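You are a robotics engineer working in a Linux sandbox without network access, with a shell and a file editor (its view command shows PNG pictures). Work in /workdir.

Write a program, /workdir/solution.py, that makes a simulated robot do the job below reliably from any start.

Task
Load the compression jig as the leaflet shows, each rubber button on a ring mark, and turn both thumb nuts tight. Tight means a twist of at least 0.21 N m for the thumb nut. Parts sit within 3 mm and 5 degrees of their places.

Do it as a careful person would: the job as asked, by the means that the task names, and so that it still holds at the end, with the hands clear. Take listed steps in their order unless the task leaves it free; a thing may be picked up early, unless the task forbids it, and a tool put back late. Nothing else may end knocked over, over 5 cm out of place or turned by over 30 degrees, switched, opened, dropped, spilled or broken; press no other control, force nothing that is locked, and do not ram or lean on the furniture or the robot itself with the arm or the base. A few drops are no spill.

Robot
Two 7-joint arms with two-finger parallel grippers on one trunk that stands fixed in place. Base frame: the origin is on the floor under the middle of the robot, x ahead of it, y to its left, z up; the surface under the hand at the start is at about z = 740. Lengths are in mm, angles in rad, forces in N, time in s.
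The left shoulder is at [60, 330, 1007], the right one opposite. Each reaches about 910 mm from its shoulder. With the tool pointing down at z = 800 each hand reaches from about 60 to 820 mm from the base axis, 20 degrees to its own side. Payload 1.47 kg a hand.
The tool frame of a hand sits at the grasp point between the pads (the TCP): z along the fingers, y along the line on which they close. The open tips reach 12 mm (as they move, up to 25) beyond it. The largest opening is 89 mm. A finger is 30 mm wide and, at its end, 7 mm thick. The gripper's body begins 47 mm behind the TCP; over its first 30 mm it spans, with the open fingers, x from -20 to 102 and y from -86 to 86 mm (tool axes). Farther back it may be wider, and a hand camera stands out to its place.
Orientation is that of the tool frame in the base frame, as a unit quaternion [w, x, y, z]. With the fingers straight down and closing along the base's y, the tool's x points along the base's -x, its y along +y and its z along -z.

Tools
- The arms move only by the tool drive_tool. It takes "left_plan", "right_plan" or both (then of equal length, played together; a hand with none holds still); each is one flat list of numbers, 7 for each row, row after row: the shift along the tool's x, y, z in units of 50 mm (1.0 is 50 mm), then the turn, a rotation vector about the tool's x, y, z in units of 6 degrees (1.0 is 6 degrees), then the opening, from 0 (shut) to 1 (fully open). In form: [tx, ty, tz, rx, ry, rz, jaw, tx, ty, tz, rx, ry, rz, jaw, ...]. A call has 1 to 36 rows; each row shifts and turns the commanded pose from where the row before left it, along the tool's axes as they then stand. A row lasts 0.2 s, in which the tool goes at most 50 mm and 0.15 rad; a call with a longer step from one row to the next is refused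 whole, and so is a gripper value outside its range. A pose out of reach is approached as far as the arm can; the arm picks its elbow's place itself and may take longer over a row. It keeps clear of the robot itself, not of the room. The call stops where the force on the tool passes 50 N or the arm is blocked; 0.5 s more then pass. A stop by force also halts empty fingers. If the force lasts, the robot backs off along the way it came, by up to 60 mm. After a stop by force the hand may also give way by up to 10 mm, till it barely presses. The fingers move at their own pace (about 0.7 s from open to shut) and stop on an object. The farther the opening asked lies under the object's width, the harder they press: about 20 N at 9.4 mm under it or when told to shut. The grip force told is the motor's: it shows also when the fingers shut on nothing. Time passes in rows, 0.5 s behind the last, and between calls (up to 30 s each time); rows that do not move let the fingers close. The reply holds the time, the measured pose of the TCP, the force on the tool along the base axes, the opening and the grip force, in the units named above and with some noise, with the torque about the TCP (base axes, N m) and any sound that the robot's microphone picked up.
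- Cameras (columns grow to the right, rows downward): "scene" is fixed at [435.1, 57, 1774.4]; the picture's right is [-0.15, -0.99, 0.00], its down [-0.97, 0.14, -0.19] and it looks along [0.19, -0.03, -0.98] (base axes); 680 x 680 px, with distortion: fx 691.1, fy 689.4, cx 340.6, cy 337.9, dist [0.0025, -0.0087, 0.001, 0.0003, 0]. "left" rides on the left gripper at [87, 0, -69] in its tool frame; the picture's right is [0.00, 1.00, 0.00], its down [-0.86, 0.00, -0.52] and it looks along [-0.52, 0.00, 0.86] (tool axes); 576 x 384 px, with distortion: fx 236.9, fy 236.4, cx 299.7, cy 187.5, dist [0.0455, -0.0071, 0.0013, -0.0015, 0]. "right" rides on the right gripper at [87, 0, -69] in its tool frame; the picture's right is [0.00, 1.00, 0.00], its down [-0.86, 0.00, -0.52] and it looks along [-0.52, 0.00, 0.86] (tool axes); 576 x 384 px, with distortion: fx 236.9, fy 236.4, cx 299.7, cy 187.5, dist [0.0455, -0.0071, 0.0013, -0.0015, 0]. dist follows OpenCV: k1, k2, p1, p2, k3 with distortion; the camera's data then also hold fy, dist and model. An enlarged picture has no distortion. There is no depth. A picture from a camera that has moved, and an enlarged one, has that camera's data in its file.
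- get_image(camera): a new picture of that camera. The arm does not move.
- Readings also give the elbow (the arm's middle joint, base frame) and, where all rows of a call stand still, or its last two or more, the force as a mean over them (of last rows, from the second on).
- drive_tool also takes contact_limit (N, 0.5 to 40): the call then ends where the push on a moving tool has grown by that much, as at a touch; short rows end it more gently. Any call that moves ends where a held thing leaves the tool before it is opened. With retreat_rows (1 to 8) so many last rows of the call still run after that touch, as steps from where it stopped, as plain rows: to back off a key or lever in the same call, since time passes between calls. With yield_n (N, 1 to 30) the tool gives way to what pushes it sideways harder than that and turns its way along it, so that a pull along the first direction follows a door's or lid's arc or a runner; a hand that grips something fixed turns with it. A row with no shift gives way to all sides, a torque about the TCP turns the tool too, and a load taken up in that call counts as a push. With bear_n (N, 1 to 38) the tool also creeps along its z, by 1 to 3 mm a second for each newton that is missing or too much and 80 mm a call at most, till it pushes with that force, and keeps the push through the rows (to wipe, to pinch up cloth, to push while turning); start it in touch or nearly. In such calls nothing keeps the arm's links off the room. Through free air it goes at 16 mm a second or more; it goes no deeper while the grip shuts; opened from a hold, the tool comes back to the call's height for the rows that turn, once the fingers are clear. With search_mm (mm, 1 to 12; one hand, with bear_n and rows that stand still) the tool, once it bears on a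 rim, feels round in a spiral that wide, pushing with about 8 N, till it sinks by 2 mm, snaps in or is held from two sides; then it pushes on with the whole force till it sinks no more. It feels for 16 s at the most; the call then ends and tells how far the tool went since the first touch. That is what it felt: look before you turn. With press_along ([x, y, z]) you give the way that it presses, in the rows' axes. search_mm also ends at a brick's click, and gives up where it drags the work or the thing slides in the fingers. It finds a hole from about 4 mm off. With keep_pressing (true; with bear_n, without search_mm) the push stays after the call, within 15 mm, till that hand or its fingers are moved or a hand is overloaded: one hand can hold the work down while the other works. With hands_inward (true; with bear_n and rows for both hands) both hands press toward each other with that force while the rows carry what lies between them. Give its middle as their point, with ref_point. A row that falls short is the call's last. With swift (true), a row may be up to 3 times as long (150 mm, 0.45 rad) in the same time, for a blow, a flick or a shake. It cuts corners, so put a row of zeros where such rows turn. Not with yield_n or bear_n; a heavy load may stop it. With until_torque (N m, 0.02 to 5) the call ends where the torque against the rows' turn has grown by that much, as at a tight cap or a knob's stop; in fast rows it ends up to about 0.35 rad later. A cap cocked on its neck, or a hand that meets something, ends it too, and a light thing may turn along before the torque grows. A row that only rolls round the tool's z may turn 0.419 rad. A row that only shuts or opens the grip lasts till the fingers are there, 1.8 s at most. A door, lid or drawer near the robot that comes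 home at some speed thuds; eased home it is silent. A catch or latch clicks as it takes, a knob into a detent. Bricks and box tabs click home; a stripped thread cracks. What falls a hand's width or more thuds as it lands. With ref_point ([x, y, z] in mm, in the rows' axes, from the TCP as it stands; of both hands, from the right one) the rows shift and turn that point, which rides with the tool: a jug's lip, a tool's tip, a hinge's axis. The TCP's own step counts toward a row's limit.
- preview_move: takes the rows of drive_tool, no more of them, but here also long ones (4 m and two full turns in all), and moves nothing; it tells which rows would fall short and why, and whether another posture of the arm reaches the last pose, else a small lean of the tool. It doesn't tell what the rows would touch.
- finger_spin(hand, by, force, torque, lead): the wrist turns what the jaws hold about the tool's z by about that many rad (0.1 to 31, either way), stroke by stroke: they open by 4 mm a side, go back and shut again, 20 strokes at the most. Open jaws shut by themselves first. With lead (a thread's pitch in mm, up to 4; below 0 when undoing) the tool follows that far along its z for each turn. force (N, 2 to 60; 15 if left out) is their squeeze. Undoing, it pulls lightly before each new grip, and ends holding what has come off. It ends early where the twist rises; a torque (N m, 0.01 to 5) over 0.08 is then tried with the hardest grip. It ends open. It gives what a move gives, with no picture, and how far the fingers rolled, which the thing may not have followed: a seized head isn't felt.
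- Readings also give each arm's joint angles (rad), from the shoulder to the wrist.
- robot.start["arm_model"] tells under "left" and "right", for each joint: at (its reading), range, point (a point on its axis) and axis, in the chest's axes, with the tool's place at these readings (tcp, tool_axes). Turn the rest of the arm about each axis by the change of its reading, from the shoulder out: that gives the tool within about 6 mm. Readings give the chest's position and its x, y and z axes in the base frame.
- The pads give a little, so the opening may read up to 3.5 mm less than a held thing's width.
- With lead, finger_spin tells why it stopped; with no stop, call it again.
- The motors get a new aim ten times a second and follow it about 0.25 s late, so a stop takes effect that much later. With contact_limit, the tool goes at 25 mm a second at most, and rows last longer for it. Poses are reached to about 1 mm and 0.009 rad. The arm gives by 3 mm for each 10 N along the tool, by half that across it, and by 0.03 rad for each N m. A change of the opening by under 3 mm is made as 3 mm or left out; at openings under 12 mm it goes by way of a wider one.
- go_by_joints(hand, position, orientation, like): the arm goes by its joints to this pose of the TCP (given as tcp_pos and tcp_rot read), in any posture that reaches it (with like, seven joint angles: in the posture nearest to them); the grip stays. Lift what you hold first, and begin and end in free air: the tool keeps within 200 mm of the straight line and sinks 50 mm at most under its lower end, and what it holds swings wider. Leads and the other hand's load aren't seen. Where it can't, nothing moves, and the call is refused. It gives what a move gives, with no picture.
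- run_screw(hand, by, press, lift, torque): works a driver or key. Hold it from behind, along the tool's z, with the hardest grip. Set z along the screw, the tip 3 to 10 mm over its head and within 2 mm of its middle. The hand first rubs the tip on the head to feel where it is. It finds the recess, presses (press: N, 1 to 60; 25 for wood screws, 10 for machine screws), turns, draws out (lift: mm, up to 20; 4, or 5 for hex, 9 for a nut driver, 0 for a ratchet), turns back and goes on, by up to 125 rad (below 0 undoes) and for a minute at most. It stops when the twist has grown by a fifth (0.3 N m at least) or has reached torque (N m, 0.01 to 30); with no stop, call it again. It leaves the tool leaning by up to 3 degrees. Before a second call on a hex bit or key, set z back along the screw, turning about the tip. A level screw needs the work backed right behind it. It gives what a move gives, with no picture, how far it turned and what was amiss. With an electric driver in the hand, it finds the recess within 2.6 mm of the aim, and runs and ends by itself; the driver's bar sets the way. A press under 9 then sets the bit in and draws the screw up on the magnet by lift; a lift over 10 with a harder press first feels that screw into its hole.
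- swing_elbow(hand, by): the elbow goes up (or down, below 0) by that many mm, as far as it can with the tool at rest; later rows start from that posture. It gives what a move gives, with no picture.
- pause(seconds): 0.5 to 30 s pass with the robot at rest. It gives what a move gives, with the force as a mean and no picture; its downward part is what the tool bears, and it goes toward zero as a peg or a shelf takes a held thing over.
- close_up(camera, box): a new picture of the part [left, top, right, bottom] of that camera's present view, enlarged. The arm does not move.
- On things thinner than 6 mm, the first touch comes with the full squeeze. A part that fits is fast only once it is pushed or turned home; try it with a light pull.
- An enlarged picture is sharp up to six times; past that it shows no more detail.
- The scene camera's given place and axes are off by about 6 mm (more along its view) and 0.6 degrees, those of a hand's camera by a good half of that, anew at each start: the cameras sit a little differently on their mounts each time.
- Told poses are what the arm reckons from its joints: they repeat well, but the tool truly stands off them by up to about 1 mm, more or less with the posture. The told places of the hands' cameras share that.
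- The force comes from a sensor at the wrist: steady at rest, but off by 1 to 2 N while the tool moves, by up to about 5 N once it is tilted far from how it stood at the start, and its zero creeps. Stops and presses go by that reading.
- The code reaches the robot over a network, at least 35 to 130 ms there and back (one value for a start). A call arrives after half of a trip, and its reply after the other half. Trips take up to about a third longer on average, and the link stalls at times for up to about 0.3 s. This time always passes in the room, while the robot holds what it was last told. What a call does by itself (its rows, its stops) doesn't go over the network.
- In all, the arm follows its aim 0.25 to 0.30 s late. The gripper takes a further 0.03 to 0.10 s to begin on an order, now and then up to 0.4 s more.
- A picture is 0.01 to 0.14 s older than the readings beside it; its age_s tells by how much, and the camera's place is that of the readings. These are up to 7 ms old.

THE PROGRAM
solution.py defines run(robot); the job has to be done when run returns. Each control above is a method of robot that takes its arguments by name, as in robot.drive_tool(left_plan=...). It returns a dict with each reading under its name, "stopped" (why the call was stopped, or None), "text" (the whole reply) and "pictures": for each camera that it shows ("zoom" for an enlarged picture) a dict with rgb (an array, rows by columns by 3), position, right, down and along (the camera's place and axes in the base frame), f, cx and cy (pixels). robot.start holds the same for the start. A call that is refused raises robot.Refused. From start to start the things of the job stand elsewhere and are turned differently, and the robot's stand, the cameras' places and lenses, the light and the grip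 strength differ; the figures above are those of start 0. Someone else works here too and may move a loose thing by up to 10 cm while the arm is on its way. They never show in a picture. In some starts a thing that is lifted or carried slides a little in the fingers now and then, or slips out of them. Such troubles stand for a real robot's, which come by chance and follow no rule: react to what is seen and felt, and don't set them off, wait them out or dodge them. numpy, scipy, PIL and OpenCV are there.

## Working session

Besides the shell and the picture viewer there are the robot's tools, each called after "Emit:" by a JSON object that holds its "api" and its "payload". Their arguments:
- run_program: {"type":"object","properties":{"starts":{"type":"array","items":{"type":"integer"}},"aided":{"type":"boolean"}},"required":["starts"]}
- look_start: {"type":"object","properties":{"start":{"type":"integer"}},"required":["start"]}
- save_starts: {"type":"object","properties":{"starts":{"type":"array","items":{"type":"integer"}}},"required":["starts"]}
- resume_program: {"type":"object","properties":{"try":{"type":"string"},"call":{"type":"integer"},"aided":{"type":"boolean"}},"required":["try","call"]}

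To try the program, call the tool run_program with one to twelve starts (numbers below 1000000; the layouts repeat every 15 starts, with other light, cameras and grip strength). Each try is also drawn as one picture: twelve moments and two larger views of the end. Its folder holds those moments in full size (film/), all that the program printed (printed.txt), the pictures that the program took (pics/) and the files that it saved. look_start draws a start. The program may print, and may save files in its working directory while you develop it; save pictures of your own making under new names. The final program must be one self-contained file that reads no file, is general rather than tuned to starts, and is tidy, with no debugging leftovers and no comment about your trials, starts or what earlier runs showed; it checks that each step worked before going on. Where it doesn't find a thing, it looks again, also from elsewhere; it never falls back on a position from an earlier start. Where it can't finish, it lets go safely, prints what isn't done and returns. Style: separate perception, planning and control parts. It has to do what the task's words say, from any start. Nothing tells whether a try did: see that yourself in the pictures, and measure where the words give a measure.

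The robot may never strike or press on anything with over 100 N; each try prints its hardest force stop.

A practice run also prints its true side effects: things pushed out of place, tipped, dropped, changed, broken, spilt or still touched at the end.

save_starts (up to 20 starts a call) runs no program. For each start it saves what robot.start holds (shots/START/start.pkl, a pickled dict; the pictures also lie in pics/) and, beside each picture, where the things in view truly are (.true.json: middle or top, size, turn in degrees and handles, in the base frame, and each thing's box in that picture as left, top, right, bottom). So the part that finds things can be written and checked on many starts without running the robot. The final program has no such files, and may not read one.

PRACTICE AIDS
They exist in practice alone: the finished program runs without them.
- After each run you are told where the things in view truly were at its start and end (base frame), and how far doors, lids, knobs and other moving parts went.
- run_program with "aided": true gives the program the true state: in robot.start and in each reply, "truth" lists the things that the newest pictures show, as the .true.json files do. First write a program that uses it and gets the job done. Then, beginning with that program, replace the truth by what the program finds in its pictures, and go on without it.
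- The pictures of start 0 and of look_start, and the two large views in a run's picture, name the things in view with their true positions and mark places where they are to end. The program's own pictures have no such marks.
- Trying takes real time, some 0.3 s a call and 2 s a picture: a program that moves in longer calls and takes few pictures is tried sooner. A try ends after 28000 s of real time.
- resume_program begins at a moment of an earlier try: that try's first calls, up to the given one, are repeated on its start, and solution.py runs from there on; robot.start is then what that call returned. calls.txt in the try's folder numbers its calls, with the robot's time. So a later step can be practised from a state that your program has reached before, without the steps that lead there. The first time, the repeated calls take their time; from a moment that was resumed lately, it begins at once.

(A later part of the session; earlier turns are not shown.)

```bash
cd /workdir && cat src/d_plan.py src/e_ctrl.py
```

```text
# ---------------------------------------------------------------------------
# Planning
# ---------------------------------------------------------------------------

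SHOULDERS = {"left": np.array([60.0, 330.0, 1007.0]), "right": np.array([60.0, -330.0, 1007.0])}
ARM_SPAN = 649.0                        # shoulder to wrist, stretched
WRIST_BACK, WRIST_ASIDE = 247.0, 76.0   # the wrist's place, seen from the TCP
WIDE_OPEN = 89.0
FINGER_WIDTH = 30.0
CAMERA_AT = np.array([87.0, 0.0, -69.0])
CAMERA_SLANT = 31.2                     # of its view against the fingers
WRIST_TURN = 120.0                      # either way from straight outward
CROSS_REACH = 520.0                     # sideways from the shoulder
LEANS = tuple(np.arange(0.0, 33.0, 4.0))
PLATE_DRAWS = (0.0, 6.0, 12.0, 18.0)
JAW_PLAY = 5.0                          # between an open finger and the part
LEAST_MARGIN, NUT_MARGIN = 5.0, 8.0     # of the arm's reach
LEAST_ROOM, FAIR_ROOM, AMPLE_ROOM = 1.5, 4.0, 8.0


@dataclass(frozen=True, eq=False)
class Stance:
    """A tool pose with the jaws level: the camera's side faces the heading, and the fingers lean that way."""
    p: np.ndarray
    heading: float
    lean: float

    @property
    def pose(self):
        ahead, lean = unit(self.heading), np.radians(self.lean)
        x = ahead * np.cos(lean) + UP * np.sin(lean)
        z = ahead * np.sin(lean) - UP * np.cos(lean)
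        return Pose(self.p, np.column_stack([x, unit(self.heading - 90), z]))

    def shifted(self, shift):
        return replace(self, p=self.p + shift)

    def toward(self, other, share):
        return Stance(*(a + share * (b - a) for a, b in
                        ((self.p, other.p), (self.heading, other.heading), (self.lean, other.lean))))


def outward(side, point):
    """The bearing of a point from a shoulder."""
    return bearing(point - SHOULDERS[side])


def reach_margin(side, stance):
    """How far the arm is from being stretched."""
    axis = stance.pose.R[:, 2]
    line = stance.p - WRIST_BACK * axis - SHOULDERS[side]
    along = line @ axis
    return ARM_SPAN - float(np.hypot(np.linalg.norm(line - along * axis) - WRIST_ASIDE, along))


def within_reach(side, stance, margin=5.0):
    """The stance, drawn toward the shoulder as far as the arm needs."""
    while reach_margin(side, stance) < margin and apart(stance.p, SHOULDERS[side]) > 300:
        stance = stance.shifted(-2.0 * unit(outward(side, stance.p)))
    return stance


def hand_boxes(opening):
    """The hand as boxes (low corner, high corner) in the tool's frame."""
    tip, gap = tip_length(opening), opening / 2
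    finger = [((-15, gap, tip - 44), (15, gap + 7, tip)),
              ((-10, gap, tip - 44), (10, gap + 14, tip - 7)),
              ((-15, gap, -36), (15, gap + 30, tip - 40)),
              ((-15, gap, -80), (15, gap + 52, -30))]
    mirrored = [((x0, -y1, z0), (x1, -y0, z1)) for (x0, y0, z0), (x1, y1, z1) in finger]
    body = [((-22, -50, -80), (22, 50, -47)), ((-38, -52, -200), (38, 52, -80)),
            ((-58, -18, -124), (-30, 18, -80)), ((30, -16, -130), (112, 16, -65))]
    return np.array(finger + mirrored + body, float)


def finger_solids(tool, opening, margin):
    """Corners of the fingers and their links, as they stand before the hand's camera."""
    tip, gap = tip_length(opening), opening / 2 - margin
    wide = 15.0 + margin
    outlines = [[(gap, tip + margin), (gap + 7 + 2 * margin, tip + margin), (gap, tip - 44), (gap + 9, tip - 44)],
                [(gap + 5, tip - 7), (gap + 15 + 2 * margin, tip - 7), (gap, -45), (gap + 19 + 2 * margin, tip - 42)],
                [(gap, tip - 42), (gap + 19 + 2 * margin, tip - 40), (gap + 56, -45), (gap - 2, -45)]]
    return [tool.to_world([(x, sign * y, z) for x in (-half, half) for y, z in outline])
            for outline, half in zip(outlines, (wide, wide - 4, wide)) for sign in (-1, 1)]


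def held_boxes(held):
    """A held thing as boxes in the tool's frame."""
    half = width_of(held.kind) / 2
    cuts = np.linspace(-0.5, 0.5, 5) * PLATE_SIZE[0] if held.kind == "plate" else (-half, half)
    pieces = [held.pose.to_world([(x, y, z) for x in ends for y in (-half, half) for z in (0, -height_of(held.kind))])
              for ends in zip(cuts, cuts[1:])]
    return np.array([(corners.min(0), corners.max(0)) for corners in pieces])


def column(point, radius, low, high):
    """Points on an upright cylinder."""
    levels = np.linspace(high, low, int((high - low) / 6) + 2)
    return np.concatenate([arc(at_height(point, z), radius, count=int(radius) + 5) for z in levels])


def slab(pose, size):
    """Points on the top and the sides of a box whose top's middle has this pose."""
    x, y = (np.linspace(-side / 2, side / 2, int(side / 7) + 2) for side in size[:2])
    top = np.array([(a, b, 0.0) for a in x for b in y])
    rim = top[(abs(top[:, 0]) == x[-1]) | (abs(top[:, 1]) == y[-1])]
    return pose.to_world(np.concatenate([top] + [rim - UP * z for z in np.arange(7.0, size[2], 7.0)]))


def outside_slab(pose, size, points):
    """Level distance of points from a box's outline; zero inside."""
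    return np.linalg.norm(np.maximum(abs(pose.to_local(points)[..., :2]) - np.array(size[:2]) / 2, 0), axis=-1)


def outside_thing(thing, points):
    if thing.kind == "plate":
        return outside_slab(thing.pose, PLATE_SIZE, points)
    return np.linalg.norm((points - thing.p)[..., :2], axis=-1) - SHAPES[thing.kind].radius


def thing_points(thing):
    if thing.kind == "plate":
        return slab(thing.pose, (*PLATE_SIZE[:2], min(thing.p[2] - TABLE, 22.0)))
    return column(thing.p, SHAPES[thing.kind].radius, thing.floor + 4, thing.p[2])


def clearance(stance, boxes, points):
    """The least distance from the points to boxes in the tool's frame; below zero inside them."""
    local = stance.pose.to_local(points).astype(np.float32)
    low, high = boxes.astype(np.float32).transpose(1, 0, 2)
    local = local[((local > low.min(0) - 20) & (local < high.max(0) + 20)).all(1), None]
    if not len(local):
        return 20.0
    beyond = np.maximum(low - local, local - high)
    squares = (np.maximum(beyond, 0) ** 2).sum(-1).min()
    return float(min(np.sqrt(squares), 20.0) if squares > 0 else beyond.max(-1).min())


def near(points, place, radius):
    return points[np.hypot(*(points[:, :2] - place[:2]).T) < radius]


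@dataclass(frozen=True)
class Slot:
    """A part's place in the jig; level counts the plates under it."""
    kind: str
    level: int
    along: float = 0.0

    @property
    def side(self):
        return "left" if self.along > 0 else "right"


def spacer_slots(level):
    return [Slot("spacer", level, stud) for stud in STUDS]


def button_slots(level):
    return [Slot(LAYERS[level], level, mark) for mark in MARKS]


NUT_SLOTS = {"left": Slot("nut", len(LAYERS), STUDS[1]), "right": Slot("nut", len(LAYERS), STUDS[0])}


class Bench:
    """What is known of the bench: the jig, what is in it, and what lies about."""

    def __init__(self):
        self.jig = None                 # the base's top; its x axis runs from the right stud to the left
        self.filled = set()
        self.gaps = {}                  # between a nut and the top plate, by its slot
        self.loose = []
        self.survey = None
        self.foreign = np.zeros((0, 3))
        self.mishaps = []               # (place, heading) of grips that failed
        self.doubted = []               # things that a closer look did not bear out

    @property
    def level(self):
        return sum(slot.kind == "plate" for slot in self.filled)

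    def deck(self, level):
        return self.jig.shifted(UP * level * LAYER_HEIGHT)

    def seat(self, slot):
        """A part as it sits in its slot."""
        height = LAYER_HEIGHT if slot.kind == "plate" else height_of(slot.kind) + self.gaps.get(slot, 0.0)
        return Thing(slot.kind, Pose(self.deck(slot.level).along(slot.along, height), self.jig.R))

    def stud_end(self, along):
        return self.jig.along(along, STUD_LENGTH)

    def on_jig(self, thing):
        return outside_slab(self.jig, BASE_SIZE, thing.p) < 5

    def wanting(self, kind):
        """How many parts of a kind are not in the jig yet."""
        return KIT[kind] - sum(slot.kind == kind for slot in self.filled)

    def points(self, without=None):
        """Points on all that a hand has to keep clear of."""
        parts = [self.foreign] + [thing_points(thing) for thing in self.loose if thing is not without]
        if self.jig is not None:
            parts.append(slab(self.jig, BASE_SIZE))
            parts += [column(end, STUD_RADIUS, self.jig.p[2], end[2]) for end in map(self.stud_end, STUDS)]
            parts += [thing_points(self.seat(slot)) for slot in self.filled]
        return np.concatenate(parts)

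    def adopt(self, survey):
        """Take the loose parts from a survey; what else stands on the bench is taken to be tall."""
        self.survey = survey
        things = [thing for thing in self.loose if self.on_jig(thing) and thing.floor > TABLE + 5]
        things += [thing for thing in survey.things
                   if not self.on_jig(thing) and not thing.among(self.doubted, 6.0)]
        self.loose = [thing for kind in KIT
                      for thing in [thing for thing in things if thing.kind == kind][:self.wanting(kind)]]
        if len(self.foreign):
            return
        ground = survey.grid.points(TABLE)
        unknown = np.maximum.accumulate(survey.bare, axis=0) & ~survey.bare
        unknown &= outside_slab(self.jig, BASE_SIZE, ground) > 22
        for thing in self.loose:
            unknown &= outside_thing(thing, ground) > (40 if thing.kind == "plate" else 14)
        depth = ndimage.distance_transform_edt(ndimage.binary_opening(unknown, iterations=8)) * survey.grid.step
        ground[..., 2] += np.minimum(1.7 * depth + 10, 140)
        self.foreign = ground[::7, ::7][depth[::7, ::7] > 4]


def grasp_stance(thing, heading, lean, draw=0.0):
    """Where the tool holds a part, with its finger tips just clear of what the part stands on.

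    With draw, the tool stands so much nearer to the robot, and the closing jaws draw the part there.
    """
    axes = Stance(np.zeros(3), heading, lean).pose.R
    if thing.kind == "plate" and thing.floor > TABLE + RACK_HEIGHT - 4:
        aside, depth = 0.0, PLATE_SIZE[2] + 1.0
    else:
        aside = min(7.0, 0.35 * lean)
        spare = 4.0 if thing.kind == "nut" else 1.6
        room = thing.p[2] - TABLE if thing.kind == "plate" else height_of(thing.kind)
        depth = room - spare - (FINGER_WIDTH / 2 - aside) * np.sin(np.radians(lean))
    tip = thing.p - UP * depth + aside * axes[:, 0] - draw * np.sign(axes[0, 1]) * axes[:, 1]
    return Stance(tip - tip_length(width_of(thing.kind)) * axes[:, 2], heading, lean)


def gripped(thing, stance):
    """A thing in the tool's frame, once the jaws have centred and squared it."""
    normal = thing.pose.R[:, 2]
    pitch = np.arctan2(normal @ unit(stance.heading), normal[2])
    held = stance.pose.inverse() @ Pose.level(thing.p, stance.heading)
    return Thing(thing.kind, Pose(held.p * [1, 0, 1], held.R @ turn([0.0, pitch, 0.0])))


def carrying(held, top, heading):
    """The stance in which a held thing is level, with its top's middle at top."""
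    normal = held.pose.R[:, 2]
    stance = Stance(np.zeros(3), heading, float(np.degrees(np.arctan2(normal[0], -normal[2]))))
    return stance.shifted(top - (stance.pose @ held.pose).p)


def camera_stance(side, target, heading, lean, distance, slant=CAMERA_SLANT - 8.0):
    """A stance from which the hand's camera sees the target, clear of the fingers."""
    axes = Stance(np.zeros(3), heading, lean).pose.R
    sight = np.array([-np.sin(np.radians(slant)), 0.0, np.cos(np.radians(slant))])
    return within_reach(side, Stance(target - axes @ (CAMERA_AT + distance * sight), heading, lean), 10.0)


def parking(side, eye, area):
    """A place of rest beside the robot where the arm hides as little of the area as can be from the eye."""
    sights = area.points(TABLE)[::20, ::20].reshape(-1, 3) - eye
    sights /= np.linalg.norm(sights, axis=1)[:, None]
    sign = np.sign(SHOULDERS[side][1])

    def hidden(place):
        hand = np.linspace(place + UP * 40, place + UP * 265, 8) - eye
        return (np.linalg.norm(np.cross(sights[:, None], hand), axis=-1).min(1) < 70).sum() // 20

    place = min((np.array([x, sign * y, 930.0]) for x, y in ((330, 430), (280, 520), (220, 560))), key=hidden)
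    return Stance(place, outward(side, place) - sign * 80, 0.0)


def route(side, start, goal, boxes, points):
    """Stances from start to goal, as low as the things under way allow."""
    count = int(max(apart(start.p, goal.p) / 14, abs(goal.heading - start.heading) / 4,
                    abs(goal.lean - start.lean) / 4)) + 2
    way = [start.toward(goal, share) for share in np.linspace(0, 1, count)]

    def raised(stance, z):
        return within_reach(side, replace(stance, p=at_height(stance.p, z)))

    heights = np.full(count, max(min(start.p[2], goal.p[2]), TABLE + 55))
    for k, stance in enumerate(way):
        while heights[k] < TABLE + 260 and clearance(raised(stance, heights[k]), boxes, points) < 14:
            heights[k] += 8
    heights = ndimage.maximum_filter1d(heights, 5, mode="nearest")
    heights[0], heights[-1] = max(heights[0], start.p[2]), max(heights[-1], goal.p[2])
    heights = (heights - 14.0 * abs(np.arange(count)[:, None] - np.arange(count))).max(1)
    heights = np.minimum(np.maximum.accumulate(heights), np.maximum.accumulate(heights[::-1])[::-1])
    return [raised(stance, z) for stance, z in zip(way, heights)] + [goal]


@dataclass(frozen=True)
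class Grip:
    heading: float
    draw: float
    room: float                         # between the hand and other things
    merit: float


@dataclass(frozen=True, eq=False)
class Move:
    """One hand takes a thing and puts it at a goal; the lean stays, so the thing stays level."""
    side: str
    lean: float
    thing: Thing
    goal: Thing
    take: Grip
    put: Grip

    @property
    def room(self):
        return min(self.take.room, self.put.room)

    @property
    def merit(self):
        return 2 * min(self.take.merit, self.put.merit) + self.take.merit + self.put.merit - 0.004 * self.lean ** 2


def open_for(kind, draw=0.0):
    return min(width_of(kind) + 2 * (JAW_PLAY + draw), WIDE_OPEN)


def best_grip(side, lean, draw, thing, points, rise, mishaps):
    """The best heading for a hand that comes down on a thing from rise above it; None if it can't reach."""
    boxes = hand_boxes(open_for(thing.kind, draw))
    ahead = outward(side, thing.p)
    if abs(thing.p[1] - SHOULDERS[side][1]) > CROSS_REACH:
        return None
    best = None
    for heading in thing.pose.yaw + np.arange(-360, 361, 180 if thing.kind == "plate" else 10):
        if abs(heading - ahead) > WRIST_TURN:
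            continue
        stance = grasp_stance(thing, heading, lean, draw)
        sweep = [stance.shifted(UP * z) for z in np.linspace(0, rise, int(rise / 28) + 2)]
        margin = min(reach_margin(side, sweep[0]), reach_margin(side, sweep[-1]))
        if margin < LEAST_MARGIN:
            continue
        failed = sum(apart(place, thing.p) < 12 and abs(heading - tried) < 25 for place, tried in mishaps)
        merit = 0.06 * min(margin, 22) - 0.008 * abs(heading - ahead) - 3.0 * failed - 0.08 * draw
        if best is None or merit + AMPLE_ROOM > best.merit:
            room = min(clearance(stance, boxes, points) for stance in sweep)
            if best is None or merit + min(room, AMPLE_ROOM) > best.merit:
                best = Grip(float(heading), draw, room, merit + min(room, AMPLE_ROOM))
    return best


def plan_move(bench, thing, goals, sides=tuple(SHOULDERS), leans=LEANS):
    """The best way to bring a thing to one of the goals, or None."""
    points = bench.points(without=thing)

    def gripper_of(target):
        around = near(points[points[:, 2] > target.floor + 1], target.p, 170)
        over_jig = outside_slab(bench.jig, BASE_SIZE, target.p) == 0
        rise = bench.stud_end(0)[2] + 6 - target.floor if over_jig else 26.0
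        return lambda side, lean, draw=0.0: best_grip(side, lean, draw, target, around, rise, bench.mishaps)

    taker, putters = gripper_of(thing), [gripper_of(goal) for goal in goals]
    moves = []
    for side in sides:
        for lean in leans:
            takes = (taker(side, lean, draw) for draw in (PLATE_DRAWS if thing.kind == "plate" else (0.0,)))
            take = next(filter(None, takes), None)
            puts = [putter(side, lean) for putter in putters] if take else []
            moves += [Move(side, lean, thing, goal, take, put) for goal, put in zip(goals, puts) if put]
    return max(moves, key=lambda move: move.merit, default=None)


def plan_filling(bench, slot):
    """A move that brings a part straight to a slot, or None."""
    seat = bench.seat(slot)
    parts = [thing for thing in bench.loose if thing.kind == slot.kind]
    if slot.kind in LAYERS:             # the slots that are hardest to reach come first, so they get the choice
        parts.sort(key=lambda thing: (thing.floor < TABLE + 5, -apart(thing.p, SHOULDERS["right"])))
    else:
        parts.sort(key=lambda thing: apart(thing.p, seat.p))
    moves = []
    for thing in parts:
        if slot.kind == "nut":
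            move = plan_move(bench, thing, [seat], [slot.side], [0.0])
        else:
            move = plan_move(bench, thing, [seat])
        if move and move.room > FAIR_ROOM:
            return move
        moves += [move] if move and move.room > LEAST_ROOM else []
    return max(moves, key=lambda move: move.room, default=None)


def free_spots(bench, thing, side, lane=()):
    """Open places near a thing where it can stand, out of the jig's lane and in a hand's upright reach."""
    survey = bench.survey
    ground = survey.grid.points(TABLE)
    covered = np.min([outside_thing(other, ground) for other in bench.loose if other.kind != "plate"], axis=0) < 10
    open_ground = ndimage.distance_transform_edt(np.pad(survey.bare | covered, 1))[1:-1, 1:-1] * survey.grid.step
    spots, room = ground[::8, ::8].reshape(-1, 3), open_ground[::8, ::8].ravel() - 4
    for other in bench.loose:
        room = np.minimum(room, outside_thing(other, spots)) if other is not thing else room
    for pose in (bench.jig, *lane):
        room = np.minimum(room, outside_slab(pose, BASE_SIZE, spots) - 8)
    span = np.linalg.norm((spots - SHOULDERS[side])[:, :2], axis=1)
    way = np.linalg.norm((spots - thing.p)[:, :2], axis=1)
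    merit = np.where((room > 26) & (span < 690) & (span > 430) & (way > 25), np.minimum(room, 44) - 0.06 * way, -np.inf)
    chosen = []
    for k in np.argsort(-merit)[:150]:
        if np.isfinite(merit[k]) and len(chosen) < 2 and all(apart(spots[k], other.p) > 50 for other in chosen):
            chosen.append(Thing(thing.kind, Pose(spots[k] + UP * height_of(thing.kind))))
    return chosen


def plan_aside(bench, things, lane=(), side=None):
    """A move that sets one of the things down on open ground, or None."""
    moves = []
    for thing in things:
        user = side or ("left" if thing.kind == "nut" or thing.p[1] > 0 else "right")
        move = plan_move(bench, thing, free_spots(bench, thing, user, lane))
        if move and move.room > FAIR_ROOM:
            return move
        moves += [move] if move and move.room > LEAST_ROOM else []
    return max(moves, key=lambda move: move.room, default=None)


def plan_easing(bench, slot):
    """A move that sets a part for the slot in a handier place, or else takes its neighbour away; or None."""
    parts = [thing for thing in bench.loose if thing.kind == slot.kind]
    others = [thing for thing in bench.loose if thing.kind not in (slot.kind, "plate")]

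    def distance(thing):
        return min(outside_thing(part, thing.p) for part in parts)

    neighbours = sorted((thing for thing in others if distance(thing) < 45), key=distance)
    side = "right" if slot.kind in LAYERS else slot.side
    return slot.kind != "plate" and plan_aside(bench, parts, side=side) or plan_aside(bench, neighbours)


def nut_margin(jig):
    """How well each hand reaches upright over its stud with a nut."""
    rise = STUD_LENGTH + height_of("nut") + 16
    return min(reach_margin(side, Stance(jig.along(slot.along, rise), 0.0, 0.0)) for side, slot in NUT_SLOTS.items())


def plan_drag(bench):
    """The shortest shift of the jig that brings both studs into upright reach."""
    plates = [thing_points(thing) for thing in bench.loose if thing.kind == "plate"]
    plates = np.concatenate(plates + [bench.foreign])
    for distance in np.arange(0.0, 200.0):
        shifts = [distance * unit(way) for way in range(150, 211, 3)]
        shifts = [shift for shift in shifts if nut_margin(bench.jig.shifted(shift)) >= NUT_MARGIN]
        if shifts:
            return max(shifts, key=lambda shift: nut_margin(bench.jig.shifted(shift))
                       + min(outside_slab(bench.jig.shifted(shift), BASE_SIZE, plates).min(initial=12), 12))
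    return np.zeros(3)


def lane_of(jig, shift):
    return [jig.shifted(share * shift) for share in np.linspace(0, 1, 5)]


def in_lane(bench, lane):
    return [thing for thing in bench.loose if thing.kind != "plate"
            and min(outside_slab(pose, BASE_SIZE, thing.p) for pose in lane[1:]) < SHAPES[thing.kind].radius + 9]


def stud_stance(bench, side):
    """Where a hand holds its stud, low down, to draw the jig along."""
    heading = outward(side, bench.jig.p) + (-10.0 if side == "left" else 10.0)
    axes = Stance(np.zeros(3), heading, 22.0).pose.R
    tip = bench.jig.along(NUT_SLOTS[side].along, max(38.0, bench.level * LAYER_HEIGHT + 17)) + 4 * axes[:, 0]
    return Stance(tip - tip_length(2 * STUD_RADIUS) * axes[:, 2], heading, 22.0)


# ---------------------------------------------------------------------------
# Control
# ---------------------------------------------------------------------------


class Setback(Exception):
    """A step did not work out; the job looks again and retries."""


class Link:
    """The robot, with its newest readings."""

    def __init__(self, robot):
        self.robot = robot
        self.readings = robot.start
        self.lenses = robot.start["pictures"]

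    def call(self, name, **arguments):
        try:
            reply = getattr(self.robot, name)(**arguments)
        except self.robot.Refused as refusal:
            raise Setback(f"{name} was refused: {refusal}") from refusal
        if "left_tcp_pos" in reply:
            self.readings = reply
        return reply

    def drive(self, plans, **options):
        """Play rows for one hand or both; tells whether they ran to their end."""
        length = max(map(len, plans.values()))
        for first in range(0, length, 36):
            chunks = {}
            for side, rows in plans.items():
                padded = rows + [[0.0] * 6 + rows[-1][6:]] * (length - len(rows))
                chunks[side + "_plan"] = [float(value) for row in padded[first:first + 36] for value in row]
            if self.call("drive_tool", **chunks, **options)["stopped"]:
                return False
        return True

    def picture(self, camera):
        return self.call("get_image", camera=camera)["pictures"][camera]

    def close_up(self, camera, whole, points):
        """An enlarged picture of the points, given a view of the camera's whole picture."""
        pixels = whole.project(points)
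        size = np.array(whole.rgb.shape[1::-1], float)
        half = size * np.clip((np.ptp(pixels, axis=0) / size).max(), 1 / 6, 1.0) / 2
        middle = np.clip((pixels.min(0) + pixels.max(0)) / 2, half, size - half)
        box = np.clip([*(middle - half), *(middle + half)], 0, [*size, *size])
        return self.call("close_up", camera=camera, box=[float(value) for value in box])["pictures"]["zoom"]


class Hand:
    """One arm with its gripper and its camera."""

    def __init__(self, link, side):
        self.link, self.side = link, side
        self.opening = WIDE_OPEN
        self.held = None                # the thing in the jaws, in the tool's frame
        self.mount = np.zeros(6)
        self.white = None               # the bench's colour in this camera
        self.calibrated = False
        self.lens = self.pose.inverse() @ View(link.lenses[side]).told

    def reading(self, name):
        return self.link.readings[f"{self.side}_{name}"]

    @property
    def pose(self):
        w, x, y, z = self.reading("tcp_rot")
        return Pose(np.array(self.reading("tcp_pos"), float), Rotation.from_quat([x, y, z, w]).as_matrix())

    @property
    def stance(self):
        """The present stance, its heading counted the way the wrist is wound."""
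        pose = self.pose
        wound = np.degrees(self.reading("joint angles")[6]) * (1 if self.side == "left" else -1)
        rough = outward(self.side, pose.p) + wound
        heading = rough + wrap(bearing(pose.R[:, 1]) + 90 - rough)
        return Stance(pose.p, heading, float(np.degrees(np.arcsin(pose.R[2, 0]))))

    @property
    def width(self):
        return self.reading("gripper_width")

    @property
    def force(self):
        return np.array(self.reading("force"), float)

    @property
    def load(self):
        """The held thing in the room."""
        return Thing(self.held.kind, self.pose @ self.held.pose)

    @property
    def boxes(self):
        if self.held:
            return np.concatenate([hand_boxes(self.width), held_boxes(self.held)])
        return np.concatenate([hand_boxes(self.width), hand_boxes(self.opening)])

    def grips(self, width):
        return self.opening == 0 and -4.0 < self.width - width < 2.5

    def check_hold(self):
        if self.held and not self.grips(width_of(self.held.kind)):
            raise Setback(f"the {self.held.kind} part has left the {self.side} hand")

    def still_rows(self, count):
        return [[0.0] * 6 + [self.opening / WIDE_OPEN]] * count

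    def rows(self, stances, step):
        """Rows that lead from the present pose through the stances, at most step mm each."""
        way = [self.stance] + list(stances)
        lengths = [max(np.linalg.norm(b.p - a.p) / step, np.hypot(b.heading - a.heading, b.lean - a.lean) / 7.5, 1e-6)
                   for a, b in zip(way, way[1:])]
        marks = np.concatenate([[0], np.cumsum(lengths)])
        rows, last = [], self.pose
        for mark in np.linspace(0, marks[-1], int(np.ceil(marks[-1])) + 1)[1:]:
            leg = min(np.searchsorted(marks, mark) - 1, len(lengths) - 1)
            pose = way[leg].toward(way[leg + 1], (mark - marks[leg]) / lengths[leg]).pose
            change = last.inverse() @ pose
            rows.append([*(change.p / 50), *(np.degrees(turn_vector(change.R)) / 6), self.opening / WIDE_OPEN])
            last = pose
        return rows

    def shift_rows(self, shift, step):
        count = int(np.ceil(np.linalg.norm(shift) / step)) or 1
        return [[*(self.pose.R.T @ shift / count / 50), 0, 0, 0, self.opening / WIDE_OPEN]] * count

    def follow(self, stances, step=36.0):
        """Go through the stances in free air, and come to rest."""
        finished = self.link.drive({self.side: self.rows(stances, step) + self.still_rows(2)})
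        self.check_hold()
        if not finished or np.linalg.norm(self.pose.p - stances[-1].p) > 8:
            raise Setback(f"the {self.side} hand did not get to its place")

    def rise(self, height, step=16.0):
        self.follow([within_reach(self.side, self.stance.shifted(UP * height), 2.0)], step)

    def feel_to(self, place, step, limit):
        """Go to a place until something pushes back; tells how far above it the tool ends."""
        self.link.drive({self.side: self.shift_rows(place - self.pose.p, step)}, contact_limit=limit)
        self.check_hold()
        return self.pose.p[2] - place[2]

    def raise_elbow(self):
        """Keep to one posture, since the arm's own error changes with the elbow's place."""
        self.link.call("swing_elbow", hand=self.side, by=200.0)
        self.check_hold()

    def seek_stud(self):
        """Bear down with the held part and feel round; tells whether it sank over a stud."""
        plan = {self.side + "_plan": self.still_rows(1)[0] * 2}
        down = [float(value) for value in -self.pose.R[2]]
        reply = self.link.call("drive_tool", **plan, bear_n=5.0, search_mm=4.0, press_along=down)
        self.check_hold()
        return "sank" in (reply["stopped"] or "")

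    def lower_to(self, floor, step, limit):
        """Lower the held part's underside to a height; tells how far above it the part ends."""
        return self.feel_to(self.pose.p + UP * (floor - self.load.floor), step, limit)

    def set_opening(self, opening):
        self.opening = opening
        self.link.drive({self.side: self.still_rows(1)})

    def let_go(self):
        kind, self.held = self.held.kind, None
        self.set_opening(open_for(kind))

    def view(self, points=None):
        """A view from the hand's camera, placed by the tool's reading; enlarged round the points, if given."""
        told = self.pose @ self.lens
        if points is None:
            picture = self.link.picture(self.side)
        else:
            picture = self.link.close_up(self.side, View(self.link.lenses[self.side], self.mount).stand_at(told), points)
        view = View(picture, self.mount)
        return view.stand_at(Pose(told.p, view.told.R))

    def look(self, points=None):
        """The same with the fingers blanked."""
        view = self.view(points)
        view.hide(finger_solids(self.pose, self.width, 1.2 if self.calibrated else 5.0))
        return view
```

```bash
cd /workdir && cat src/f_job.py
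```

```text
# ---------------------------------------------------------------------------
# The job
# ---------------------------------------------------------------------------

WORK_AREA = Grid((700.0, -45.0), (235.0, 430.0))
LOOKOUTS = [np.array([x, y, TABLE]) for x in (570.0, 780.0) for y in (-40.0, -310.0, 230.0)]
HOVER = 58.0                            # above a grip, for the last look at a part
SEATED = 2.4                            # the most that a button may be off its mark
PITCH = 1.5
TWIST = 0.3                             # N m, with a margin over what counts as tight
LONGEST_SPIN = 17.0                     # rad in one call
PATIENCE = 10                           # setbacks in a row without progress


class Job:
    def __init__(self, robot):
        self.link = Link(robot)
        self.hands = {side: Hand(self.link, side) for side in SHOULDERS}
        eye = View(self.link.lenses["scene"]).camera.p
        self.parking = {side: parking(side, eye, WORK_AREA) for side in SHOULDERS}
        self.bench = Bench()
        self.scene_mount = np.zeros(6)
        self.ready = False              # the jig is found and the cameras are squared
        self.origin = None              # where the part in the hand was taken from
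        self.setbacks = 0

    @property
    def variation(self):
        """A number between -1 and 1 that changes with each setback, so that no look is just repeated."""
        return float(np.sin(2.4 * self.setbacks))

    # Getting about

    def move_to(self, hand, goal):
        way = route(hand.side, hand.stance, goal, hand.boxes, self.bench.points())
        hand.follow(way, 26.0 if hand.held else 36.0)

    def travel(self, hand, goal):
        """Go to a place of work, with the other hand out of the way."""
        for other in self.hands.values():
            if other is not hand:
                self.park(other)
        self.move_to(hand, goal)
        hand.raise_elbow()

    def park(self, hand):
        if np.linalg.norm(hand.pose.p - self.parking[hand.side].p) > 15:
            self.move_to(hand, self.parking[hand.side])

    def park_both(self):
        for hand in self.hands.values():
            self.park(hand)

    # Looking

    def scene_view(self):
        self.park_both()
        whole = View(self.link.lenses["scene"], self.scene_mount)
        length, width = WORK_AREA.half
        middle = at_height(WORK_AREA.middle, TABLE)
        halves = [middle + [(x, y, 0) for x in (-length, length) for y in ends] for ends in ((-width, 15), (-15, width))]
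        return Mosaic([self.link.close_up("scene", whole, corners) for corners in halves], self.scene_mount)

    def survey(self):
        self.bench.adopt(survey_bench(self.scene_view(), WORK_AREA))

    def search(self, kind):
        """Look for a thing that the scene camera does not show, with the hands' cameras."""
        for place in LOOKOUTS:
            hand = self.hands["left" if place[1] > 0 else "right"]
            hand.opening = WIDE_OPEN
            heading = outward(hand.side, place) + 25 * self.variation
            self.travel(hand, camera_stance(hand.side, place, heading, 22, 280, 12))
            for thing in survey_bench(hand.look(), Grid(place, 190)).things:
                if thing.kind == kind and (kind == "base" or not self.bench.on_jig(thing)):
                    return thing
        raise Setback(f"no {kind} part is in sight")

    def find_jig(self):
        """Find the empty base, and use its ring marks to square all three cameras with the arms."""
        view = self.scene_view()
        survey = survey_bench(view, WORK_AREA)
        bases = [thing for thing in survey.things if thing.kind == "base" and not thing.among(self.bench.doubted, 10)]
        self.bench.jig = (bases[0] if bases else self.search("base")).pose
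        self.bench.adopt(survey)
        for hand in self.hands.values():
            if not hand.calibrated:
                self.calibrate(hand)
        if bases:
            self.scene_mount[:3] += view.told.R.T @ at_height(self.bench.jig.p - bases[0].p, 0.0)
        self.bench.foreign = np.zeros((0, 3))
        self.survey()
        self.ready = True

    def calibrate(self, hand):
        sightings = []
        inward = 1 if hand.side == "right" else -1
        jig = self.bench.jig
        for swing, lean in ((-60, 10), (20, 25), (85, 5)):
            heading = outward(hand.side, jig.p) + inward * swing + 15 * self.variation
            self.travel(hand, camera_stance(hand.side, jig.p, heading, lean, 215))
            view = hand.view()
            pose, share = locate_marks(view, jig, 20 if sightings else 40, (-3, 0, 3), (5, 5, 8, 0, 0, 3))
            if share < 0.6:
                self.bench.doubted += [] if sightings else [Thing("base", jig)]
                raise Setback("the jig's ring marks do not show")
            sightings.append((view, hand.pose, pose))
            jig = Pose(at_height(pose.p, jig.p[2]), pose.R)
        mount, jig, miss = calibrate_mount(sightings, hand.width)
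        if miss > 1.5:
            raise Setback("the views of the jig do not agree")
        hand.mount, hand.calibrated = mount, True
        hand.white = np.median([bench_colour(view, jig.p) for view, _, _ in sightings], axis=0)
        self.bench.jig = Pose(at_height(jig.p, TABLE + BASE_SIZE[2]), jig.R)

    def sight_jig(self, hand):
        """Stand over the jig and measure its place; returns the view."""
        bench = self.bench
        hand.opening = WIDE_OPEN
        self.travel(hand, camera_stance(hand.side, bench.jig.p, bench.jig.yaw - 90 + 10 * self.variation, 20, 220))
        view = hand.look(slab(bench.jig, (270, 110, 0)))
        jig, score = locate_jig(view, bench.jig, bench.level)
        if score < 0.35:
            jig, score = locate_jig(self.scene_view(), bench.jig, bench.level, 120, 30)
            bench.jig = jig if score > 0.35 else bench.jig
            raise Setback("the jig is no longer where it was")
        bench.jig = jig
        return view

    def inspect(self, hand):
        """Look down on the jig: where it stands, and what lies on its top layer."""
        bench = self.bench
        view = self.sight_jig(hand)
        level = bench.level
        if level == len(LAYERS):
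            slots = set(NUT_SLOTS.values())
            on_studs = {slot for slot in slots if nut_shows(view, bench.deck(level).along(slot.along), hand.white)}
            bench.gaps = {slot: bench.gaps.get(slot, 6.0) for slot in on_studs}
        elif bench.filled >= set(button_slots(level)) and locate_marks(view, bench.deck(level + 1), 3)[1] > 0.8:
            bench.filled.add(Slot("plate", level))
            return
        else:
            slots = set(spacer_slots(level) + button_slots(level))
            on_studs = {slot for slot in spacer_slots(level) if spacer_score(view, bench.seat(slot).p) > 0.3}
        bench.filled = bench.filled - slots | on_studs
        deck = bench.deck(level)
        size = PLATE_SIZE if level else BASE_SIZE
        bench.loose = [thing for thing in bench.loose if not bench.on_jig(thing)]
        for thing in find_round_parts(view, Grid(deck.p, 105, 0.7), deck.p[2], hand.white, 0.9):
            if outside_slab(deck, size, thing.p) > 0 or min(apart(thing.p, deck.along(stud)) for stud in STUDS) < 15:
                continue
            thing.pose = locate_round_part(view, thing.kind, thing.pose, 2, (2, 2, 0, 0, 0, 0))[0]
            seated = {slot for slot in slots if thing.among([bench.seat(slot)], SEATED)}
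            bench.filled |= seated
            bench.loose += [] if seated else [thing]

    def sight_loose(self, hand, thing):
        """Where a loose part is exactly, and which other parts show round it."""
        view = hand.look()
        if thing.kind == "plate":
            pose, share = locate_plate(view, thing.pose)
            if share > 0.45:
                return Thing("plate", pose), []
        else:
            for found in find_kind(view, Grid(thing.p, 42, 0.6), thing.kind, thing.floor, hand.white, 0.75):
                pose, score = locate_round_part(view, thing.kind, found.pose, 3, (2, 2, 0, 0, 0, 0))
                if apart(pose.p, thing.p) < 15 and score > 0.55:
                    others = find_round_parts(view, Grid(thing.p, 75), thing.floor, hand.white)
                    return Thing(thing.kind, pose), [other for other in others if apart(other.p, pose.p) > 20]
        self.bench.doubted.append(thing)
        raise Setback(f"the {thing.kind} part is no longer where it was")

    def sight_load(self, hand, view):
        """Measure how the held part lies in the jaws."""
        load = hand.load
        if load.kind == "plate":
            pose, score = locate_marks(view, load.pose, 10, (0,), (3, 3, 3, 0.5, 3, 1), PLATE_CIRCLES)
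        else:
            pose, score = locate_held_part(view, load, unit(hand.stance.heading))
        if score < 0.15:
            raise Setback(f"the {load.kind} part does not lie square in the hand")
        hand.held = Thing(load.kind, hand.pose.inverse() @ pose)

    def sight_stud(self, view, along):
        """Correct the jig's place by the end of one stud."""
        expected = self.bench.stud_end(along)
        end, score = locate_stud(view, expected, 15, 6)
        if score < (0.25 if apart(end, expected) < 2.5 else 0.45):
            raise Setback("the stud does not show")
        self.bench.jig = self.bench.jig.shifted(end - expected)

    # Handling parts

    def take(self, move):
        hand, bench, grip = self.hands[move.side], self.bench, move.take
        kind = move.thing.kind
        hand.opening = open_for(kind, grip.draw)
        stance = grasp_stance(move.thing, grip.heading, move.lean, grip.draw)
        self.travel(hand, within_reach(hand.side, stance.shifted(UP * HOVER), 8.0))
        thing, others = self.sight_loose(hand, move.thing)
        bench.mishaps.append((thing.p, grip.heading))
        heading = grip.heading + (wrap(thing.pose.yaw - grip.heading, 180) if kind == "plate" else 0.0)
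        stance = grasp_stance(thing, heading, move.lean, grip.draw)
        if any(clearance(stance, hand.boxes, thing_points(other)) < 0.5 for other in others):
            raise Setback(f"something lies too close to the {kind} part")
        hand.follow([within_reach(hand.side, stance.shifted(UP * rise), 3.0) for rise in (45, height_of(kind) + 5)], 16)
        if hand.feel_to(stance.p, 2.5, 4.0) > 2.5:
            raise Setback(f"a finger met something beside the {kind} part")
        hand.set_opening(0.0)
        if not hand.grips(width_of(kind)):
            raise Setback(f"the jaws did not close on the {kind} part")
        bench.mishaps.pop()
        bench.loose.remove(move.thing)
        hand.held = gripped(thing, hand.stance)
        self.origin = Thing(kind, Pose.level(hand.load.p, heading))
        hand.rise(24.0)
        return hand

    def set_down(self, hand, goal, heading):
        """Stand the held part on what lies at a place, and let go."""
        self.travel(hand, carrying(hand.held, goal.p + UP * (SLIDE + 8), heading))
        hand.lower_to(goal.floor, 2.0, 3.0)
        hand.let_go()
        self.bench.loose.append(goal)
        hand.rise(26.0)

    def set_aside(self, move):
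        self.set_down(self.take(move), move.goal, move.put.heading)

    def present(self, hand, top, heading):
        """Hold the part higher than the studs and beside its place, so that the camera sees both."""
        top = at_height(top, self.bench.stud_end(0)[2] + height_of(hand.held.kind) + 14)
        self.travel(hand, within_reach(hand.side, carrying(hand.held, top, heading)))

    def withdraw(self, hand):
        """Rise straight up until the finger tips and what they hold are above the studs."""
        lowest = hand.load.floor - 2 if hand.held else hand.pose.p[2] - 24
        hand.rise(max(self.bench.stud_end(0)[2] + 10 - lowest, 16.0))

    def seat_button(self, hand, slot, heading):
        bench = self.bench
        self.present(hand, bench.seat(slot).p - (14 + hand.stance.lean) * unit(heading), heading)
        deck = bench.deck(slot.level)
        free = [other.along for other in button_slots(slot.level) if other not in bench.filled]
        marks = np.concatenate([column(deck.along(mark), MARK_RADIUS + 8, deck.p[2], deck.p[2]) for mark in free])
        view = hand.look(np.concatenate([marks, column(hand.load.p, 22, hand.load.floor, hand.load.p[2])]))
        self.sight_load(hand, view)
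        circles = tuple(circle for circle in MARK_CIRCLES if circle.along in free)
        seen, share = locate_marks(view, deck, 7, (0,), (3, 3, 0, 0, 0, 1), circles)
        if share < 0.35:
            raise Setback("the ring mark does not show")
        stance = carrying(hand.held, seen.along(slot.along, BUTTON.height), heading)
        above = within_reach(hand.side, replace(stance, p=at_height(stance.p, hand.pose.p[2])), 3.0)
        hand.follow([above, stance.shifted(UP * (SLIDE + 8))], 14)
        if hand.feel_to(stance.p, 2.0, 3.0) > SLIDE:
            raise Setback("the button met something on its way down")
        hand.let_go()

    def aim_at_stud(self, hand, slot, heading):
        """Measure the held part against a stud's end, and stand with it right above its place."""
        bench = self.bench
        if slot.kind == "plate":
            heading += wrap(bench.jig.yaw - heading, 180)
            along = max(STUDS, key=lambda stud: bench.stud_end(stud) @ unit(heading))
            self.present(hand, bench.seat(slot).p + (44 + 4 * self.variation) * bench.jig.R[:, 1], heading)
            self.sight_load(hand, hand.look())
            heading += wrap(hand.stance.heading - hand.load.pose.yaw, 180)
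            end = bench.stud_end(along)
            view = hand.look(column(end, 22, end[2] - 18, end[2]))
        else:
            along = slot.along
            self.present(hand, bench.seat(slot).p - (18 + 0.4 * hand.stance.lean) * unit(heading), heading)
            end, load = bench.stud_end(along), hand.load
            view = hand.look(np.concatenate([column(load.p, 20, load.floor - 4, load.p[2]),
                                             column(end, 13, end[2] - 18, end[2])]))
            self.sight_load(hand, view)
        self.sight_stud(view, along)
        stance = carrying(hand.held, at_height(bench.seat(slot).p, end[2] + height_of(slot.kind) + 6), heading)
        hand.follow([stance.shifted(UP * 4), stance], 6.0)

    def thread_on(self, hand, slot, heading):
        """Bring a spacer or a plate over the studs and lower it to its seat."""
        end, floor = self.bench.stud_end(0)[2], self.bench.seat(slot).floor
        for _ in range(2):
            self.aim_at_stud(hand, slot, heading)
            if hand.lower_to(end - 6, 1.5, 4.0) < 2.0 or hand.seek_stud():
                break
            self.withdraw(hand)
        else:
            raise Setback(f"the {slot.kind} does not go onto the stud")
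        for _ in range(5):
            if hand.lower_to(floor, 3.5, 7.0) < SLIDE:
                return hand.let_go()
            hand.seek_stud()
        self.withdraw(hand)
        raise Setback(f"the {slot.kind} does not go down to its seat")

    def start_nut(self, hand, slot, heading):
        """Set a nut over its stud's end and give it its first turns."""
        end = self.bench.stud_end(slot.along)[2]
        for _ in range(2):
            self.aim_at_stud(hand, slot, heading)
            if hand.lower_to(end - 8, 1.0, 3.0) > 1.0 and hand.seek_stud() and hand.load.floor > end - 9:
                break
            self.withdraw(hand)
        else:
            raise Setback("the nut does not go over its stud")
        self.bench.gaps[slot] = min(hand.load.floor, end - 3) - self.bench.deck(slot.level).p[2]
        hand.held = None
        self.spin(slot, LONGEST_SPIN)

    def fill(self, slot):
        """Bring a part to a slot, by way of a nearer place if no one grip serves at both ends."""
        bench = self.bench
        self.clear_deck()
        if not any(thing.kind == slot.kind for thing in bench.loose):
            bench.loose.append(self.search(slot.kind))
        for _ in range(4):
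            if move := plan_filling(bench, slot):
                break
            if not (move := plan_easing(bench, slot)):
                raise Setback(f"no {slot.kind} part can be gripped")
            self.set_aside(move)
        else:
            raise Setback(f"no {slot.kind} part can be brought to the jig")
        hand = self.take(move)
        ways = {"spacer": self.thread_on, "plate": self.thread_on, "nut": self.start_nut}
        ways.get(slot.kind, self.seat_button)(hand, slot, move.put.heading)
        bench.filled.add(slot)
        self.withdraw(hand)

    def spin(self, slot, angle):
        """Turn the nut between the jaws; tells how far it went and whether it is tight."""
        hand = self.hands[slot.side]
        reply = self.link.call("finger_spin", hand=hand.side, by=float(angle), lead=PITCH, torque=TWIST)
        hand.opening = hand.width
        rolled = float(reply["fingers rolled"])
        self.bench.gaps[slot] -= PITCH * rolled / (2 * np.pi)
        return rolled, "torque" in (reply["stopped"] or "")

    def sight_nut(self, slot):
        """Stand over a nut on its stud and measure its place and height."""
        hand, nut = self.hands[slot.side], self.bench.seat(slot)
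        hand.opening = open_for("nut") + 6
        stance = grasp_stance(nut, outward(hand.side, nut.p), 0.0)
        above = within_reach(hand.side, stance.shifted(UP * 26 - 6 * unit(stance.heading)))
        if apart(hand.pose.p, nut.p) < 12:
            hand.follow([above], 12.0)
        else:
            self.travel(hand, above)
        view = hand.look(column(nut.p, 25, nut.floor, nut.p[2] + 4))
        pose, score = locate_round_part(view, "nut", nut.pose, 9, (4, 4, 4, 0, 0, 0))
        if score < 0.4:
            raise Setback("the nut does not show on its stud")
        self.bench.gaps[slot] += pose.p[2] - nut.p[2]
        return Thing("nut", pose)

    def turn_nut(self, slot, nut, angle):
        hand = self.hands[slot.side]
        stance = grasp_stance(nut, outward(hand.side, nut.p), 0.0)
        hand.follow([stance.shifted(UP * 17), stance], 6.0)
        outcome = self.spin(slot, angle)
        hand.rise(22.0)
        return outcome

    # The steps

    def clear_deck(self):
        """Set aside what lies loose on the jig."""
        bench = self.bench
        while strays := [thing for thing in bench.loose if bench.on_jig(thing) and thing.floor > TABLE + 5]:
            if not (move := plan_aside(bench, strays)):
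                raise Setback(f"the {strays[0].kind} part that lies on the jig can't be gripped")
            self.set_aside(move)

    def fill_all(self, slots):
        for slot in slots:
            if slot not in self.bench.filled:
                self.fill(slot)

    def draw_near(self):
        """Clear a lane and draw the jig by its studs until the hands can stand upright over them."""
        bench = self.bench
        for _ in range(12):
            if nut_margin(bench.jig) > LEAST_MARGIN - 1:
                return
            self.survey()
            shift = plan_drag(bench)
            lane = lane_of(bench.jig, shift)
            if not in_lane(bench, lane):
                self.drag(shift)
                self.inspect(self.hands["left"])
            while in_lane(bench, lane):
                if not (move := plan_aside(bench, in_lane(bench, lane), lane)):
                    raise Setback("the way of the jig can't be cleared")
                self.set_aside(move)
        raise Setback("the jig does not come within reach")

    def drag(self, shift):
        hands = self.hands.values()
        for hand in hands:
            stance = stud_stance(self.bench, hand.side)
            hand.opening = 28.0
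            self.move_to(hand, stance.shifted(UP * 50))
            if hand.feel_to(stance.p, 5.0, 5.0) > 4:
                raise Setback("a finger met something beside a stud")
        self.set_openings(0.0)
        if not all(hand.grips(2 * STUD_RADIUS) for hand in hands):
            raise Setback("the jaws did not close on the studs")
        starts = {hand: hand.pose.p for hand in hands}
        for share in (0.3, 0.7, 1.0):
            plans = {hand.side: hand.shift_rows(starts[hand] + share * shift - hand.pose.p, 3.0) for hand in hands}
            self.link.drive(plans, contact_limit=20)
        moved = np.mean([hand.pose.p - starts[hand] for hand in hands], axis=0)
        self.bench.jig = self.bench.jig.shifted(at_height(moved, 0.0))
        self.set_openings(28.0)
        for hand in hands:
            self.withdraw(hand)

    def set_openings(self, opening):
        for hand in self.hands.values():
            hand.opening = opening
        self.link.drive({side: hand.still_rows(1) for side, hand in self.hands.items()})

    def load_layer(self, level):
        """Spacers, buttons and, once a look has borne these out, the plate."""
        bench = self.bench
        slots = spacer_slots(level) + button_slots(level)
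        for _ in range(3):
            self.fill_all(slots)
            self.inspect(self.hands["left"])
            if bench.filled >= set(slots):
                break
        else:
            raise Setback(f"the {LAYERS[level]} layer does not come right")
        self.fill_all([Slot("plate", level)])
        if locate_marks(self.sight_jig(self.hands["left"]), bench.deck(level + 1), 3)[1] < 0.5:
            bench.filled.remove(Slot("plate", level))
            raise Setback("the plate does not lie on its buttons")

    def fit_nut(self, slot):
        """Put a nut on its stud and run it down to the top plate."""
        self.fill_all([slot])
        for _ in range(5):
            nut = self.sight_nut(slot)
            gap = self.bench.gaps[slot]
            if gap < 1.0 or self.turn_nut(slot, nut, min(2 * np.pi * (gap - 0.3) / PITCH, LONGEST_SPIN))[1]:
                return
        raise Setback("the nut does not run down its stud")

    def tighten(self):
        """Turn the nuts by turns, so that the plates stay level, until neither gives any more."""
        other_is_tight = False
        for slot in list(NUT_SLOTS.values())[::-1] * 8:
            rolled, tight = self.turn_nut(slot, self.sight_nut(slot), 2 * np.pi)
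            if tight and other_is_tight and rolled < 0.2:
                return
            other_is_tight = tight
        raise Setback("the nuts do not get tight")

    def proceed(self):
        """Do whatever is still to be done."""
        bench = self.bench
        if not self.ready:
            self.find_jig()
        if bench.level == 0:
            self.fill_all(spacer_slots(0))
        self.draw_near()
        while bench.level < len(LAYERS):
            self.load_layer(bench.level)
        for slot in NUT_SLOTS.values():
            self.fit_nut(slot)
        self.tighten()
        self.park_both()

    # Keeping on

    def free_hands(self):
        for hand in self.hands.values():
            if hand.held and hand.grips(width_of(hand.held.kind)):
                self.set_down(hand, self.origin, self.origin.pose.yaw)
            elif hand.opening == 0:
                hand.held = None
                hand.set_opening(min(max(hand.width + 2 * JAW_PLAY, 20.0), WIDE_OPEN))
        self.park_both()

    def recover(self):
        """Free the hands and look at everything afresh."""
        self.free_hands()
        if self.ready:
            self.inspect(self.hands["right" if self.setbacks % 2 else "left"])
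            self.survey()

    def work(self):
        """Tells whether the job got done."""
        most_filled = stalled = 0
        while stalled < PATIENCE:
            try:
                if self.setbacks:
                    self.recover()
                self.proceed()
                return True
            except Setback as setback:
                print("Setback:", setback)
                self.setbacks += 1
                stalled = 1 if len(self.bench.filled) > most_filled else stalled + 1
                most_filled = max(most_filled, len(self.bench.filled))
        return False

    def give_up(self):
        """Leave things safely, and say what is not done."""
        for _ in range(3):
            with suppress(Setback):
                self.free_hands()
                break
        missing = [f"{self.bench.wanting(kind)} {kind}" for kind in KIT if self.bench.wanting(kind)]
        print("Not done: the nuts are not tight; parts not in the jig:", ", ".join(missing) or "none")


def run(robot):
    job = Job(robot)
    if not job.work():
        job.give_up()
```

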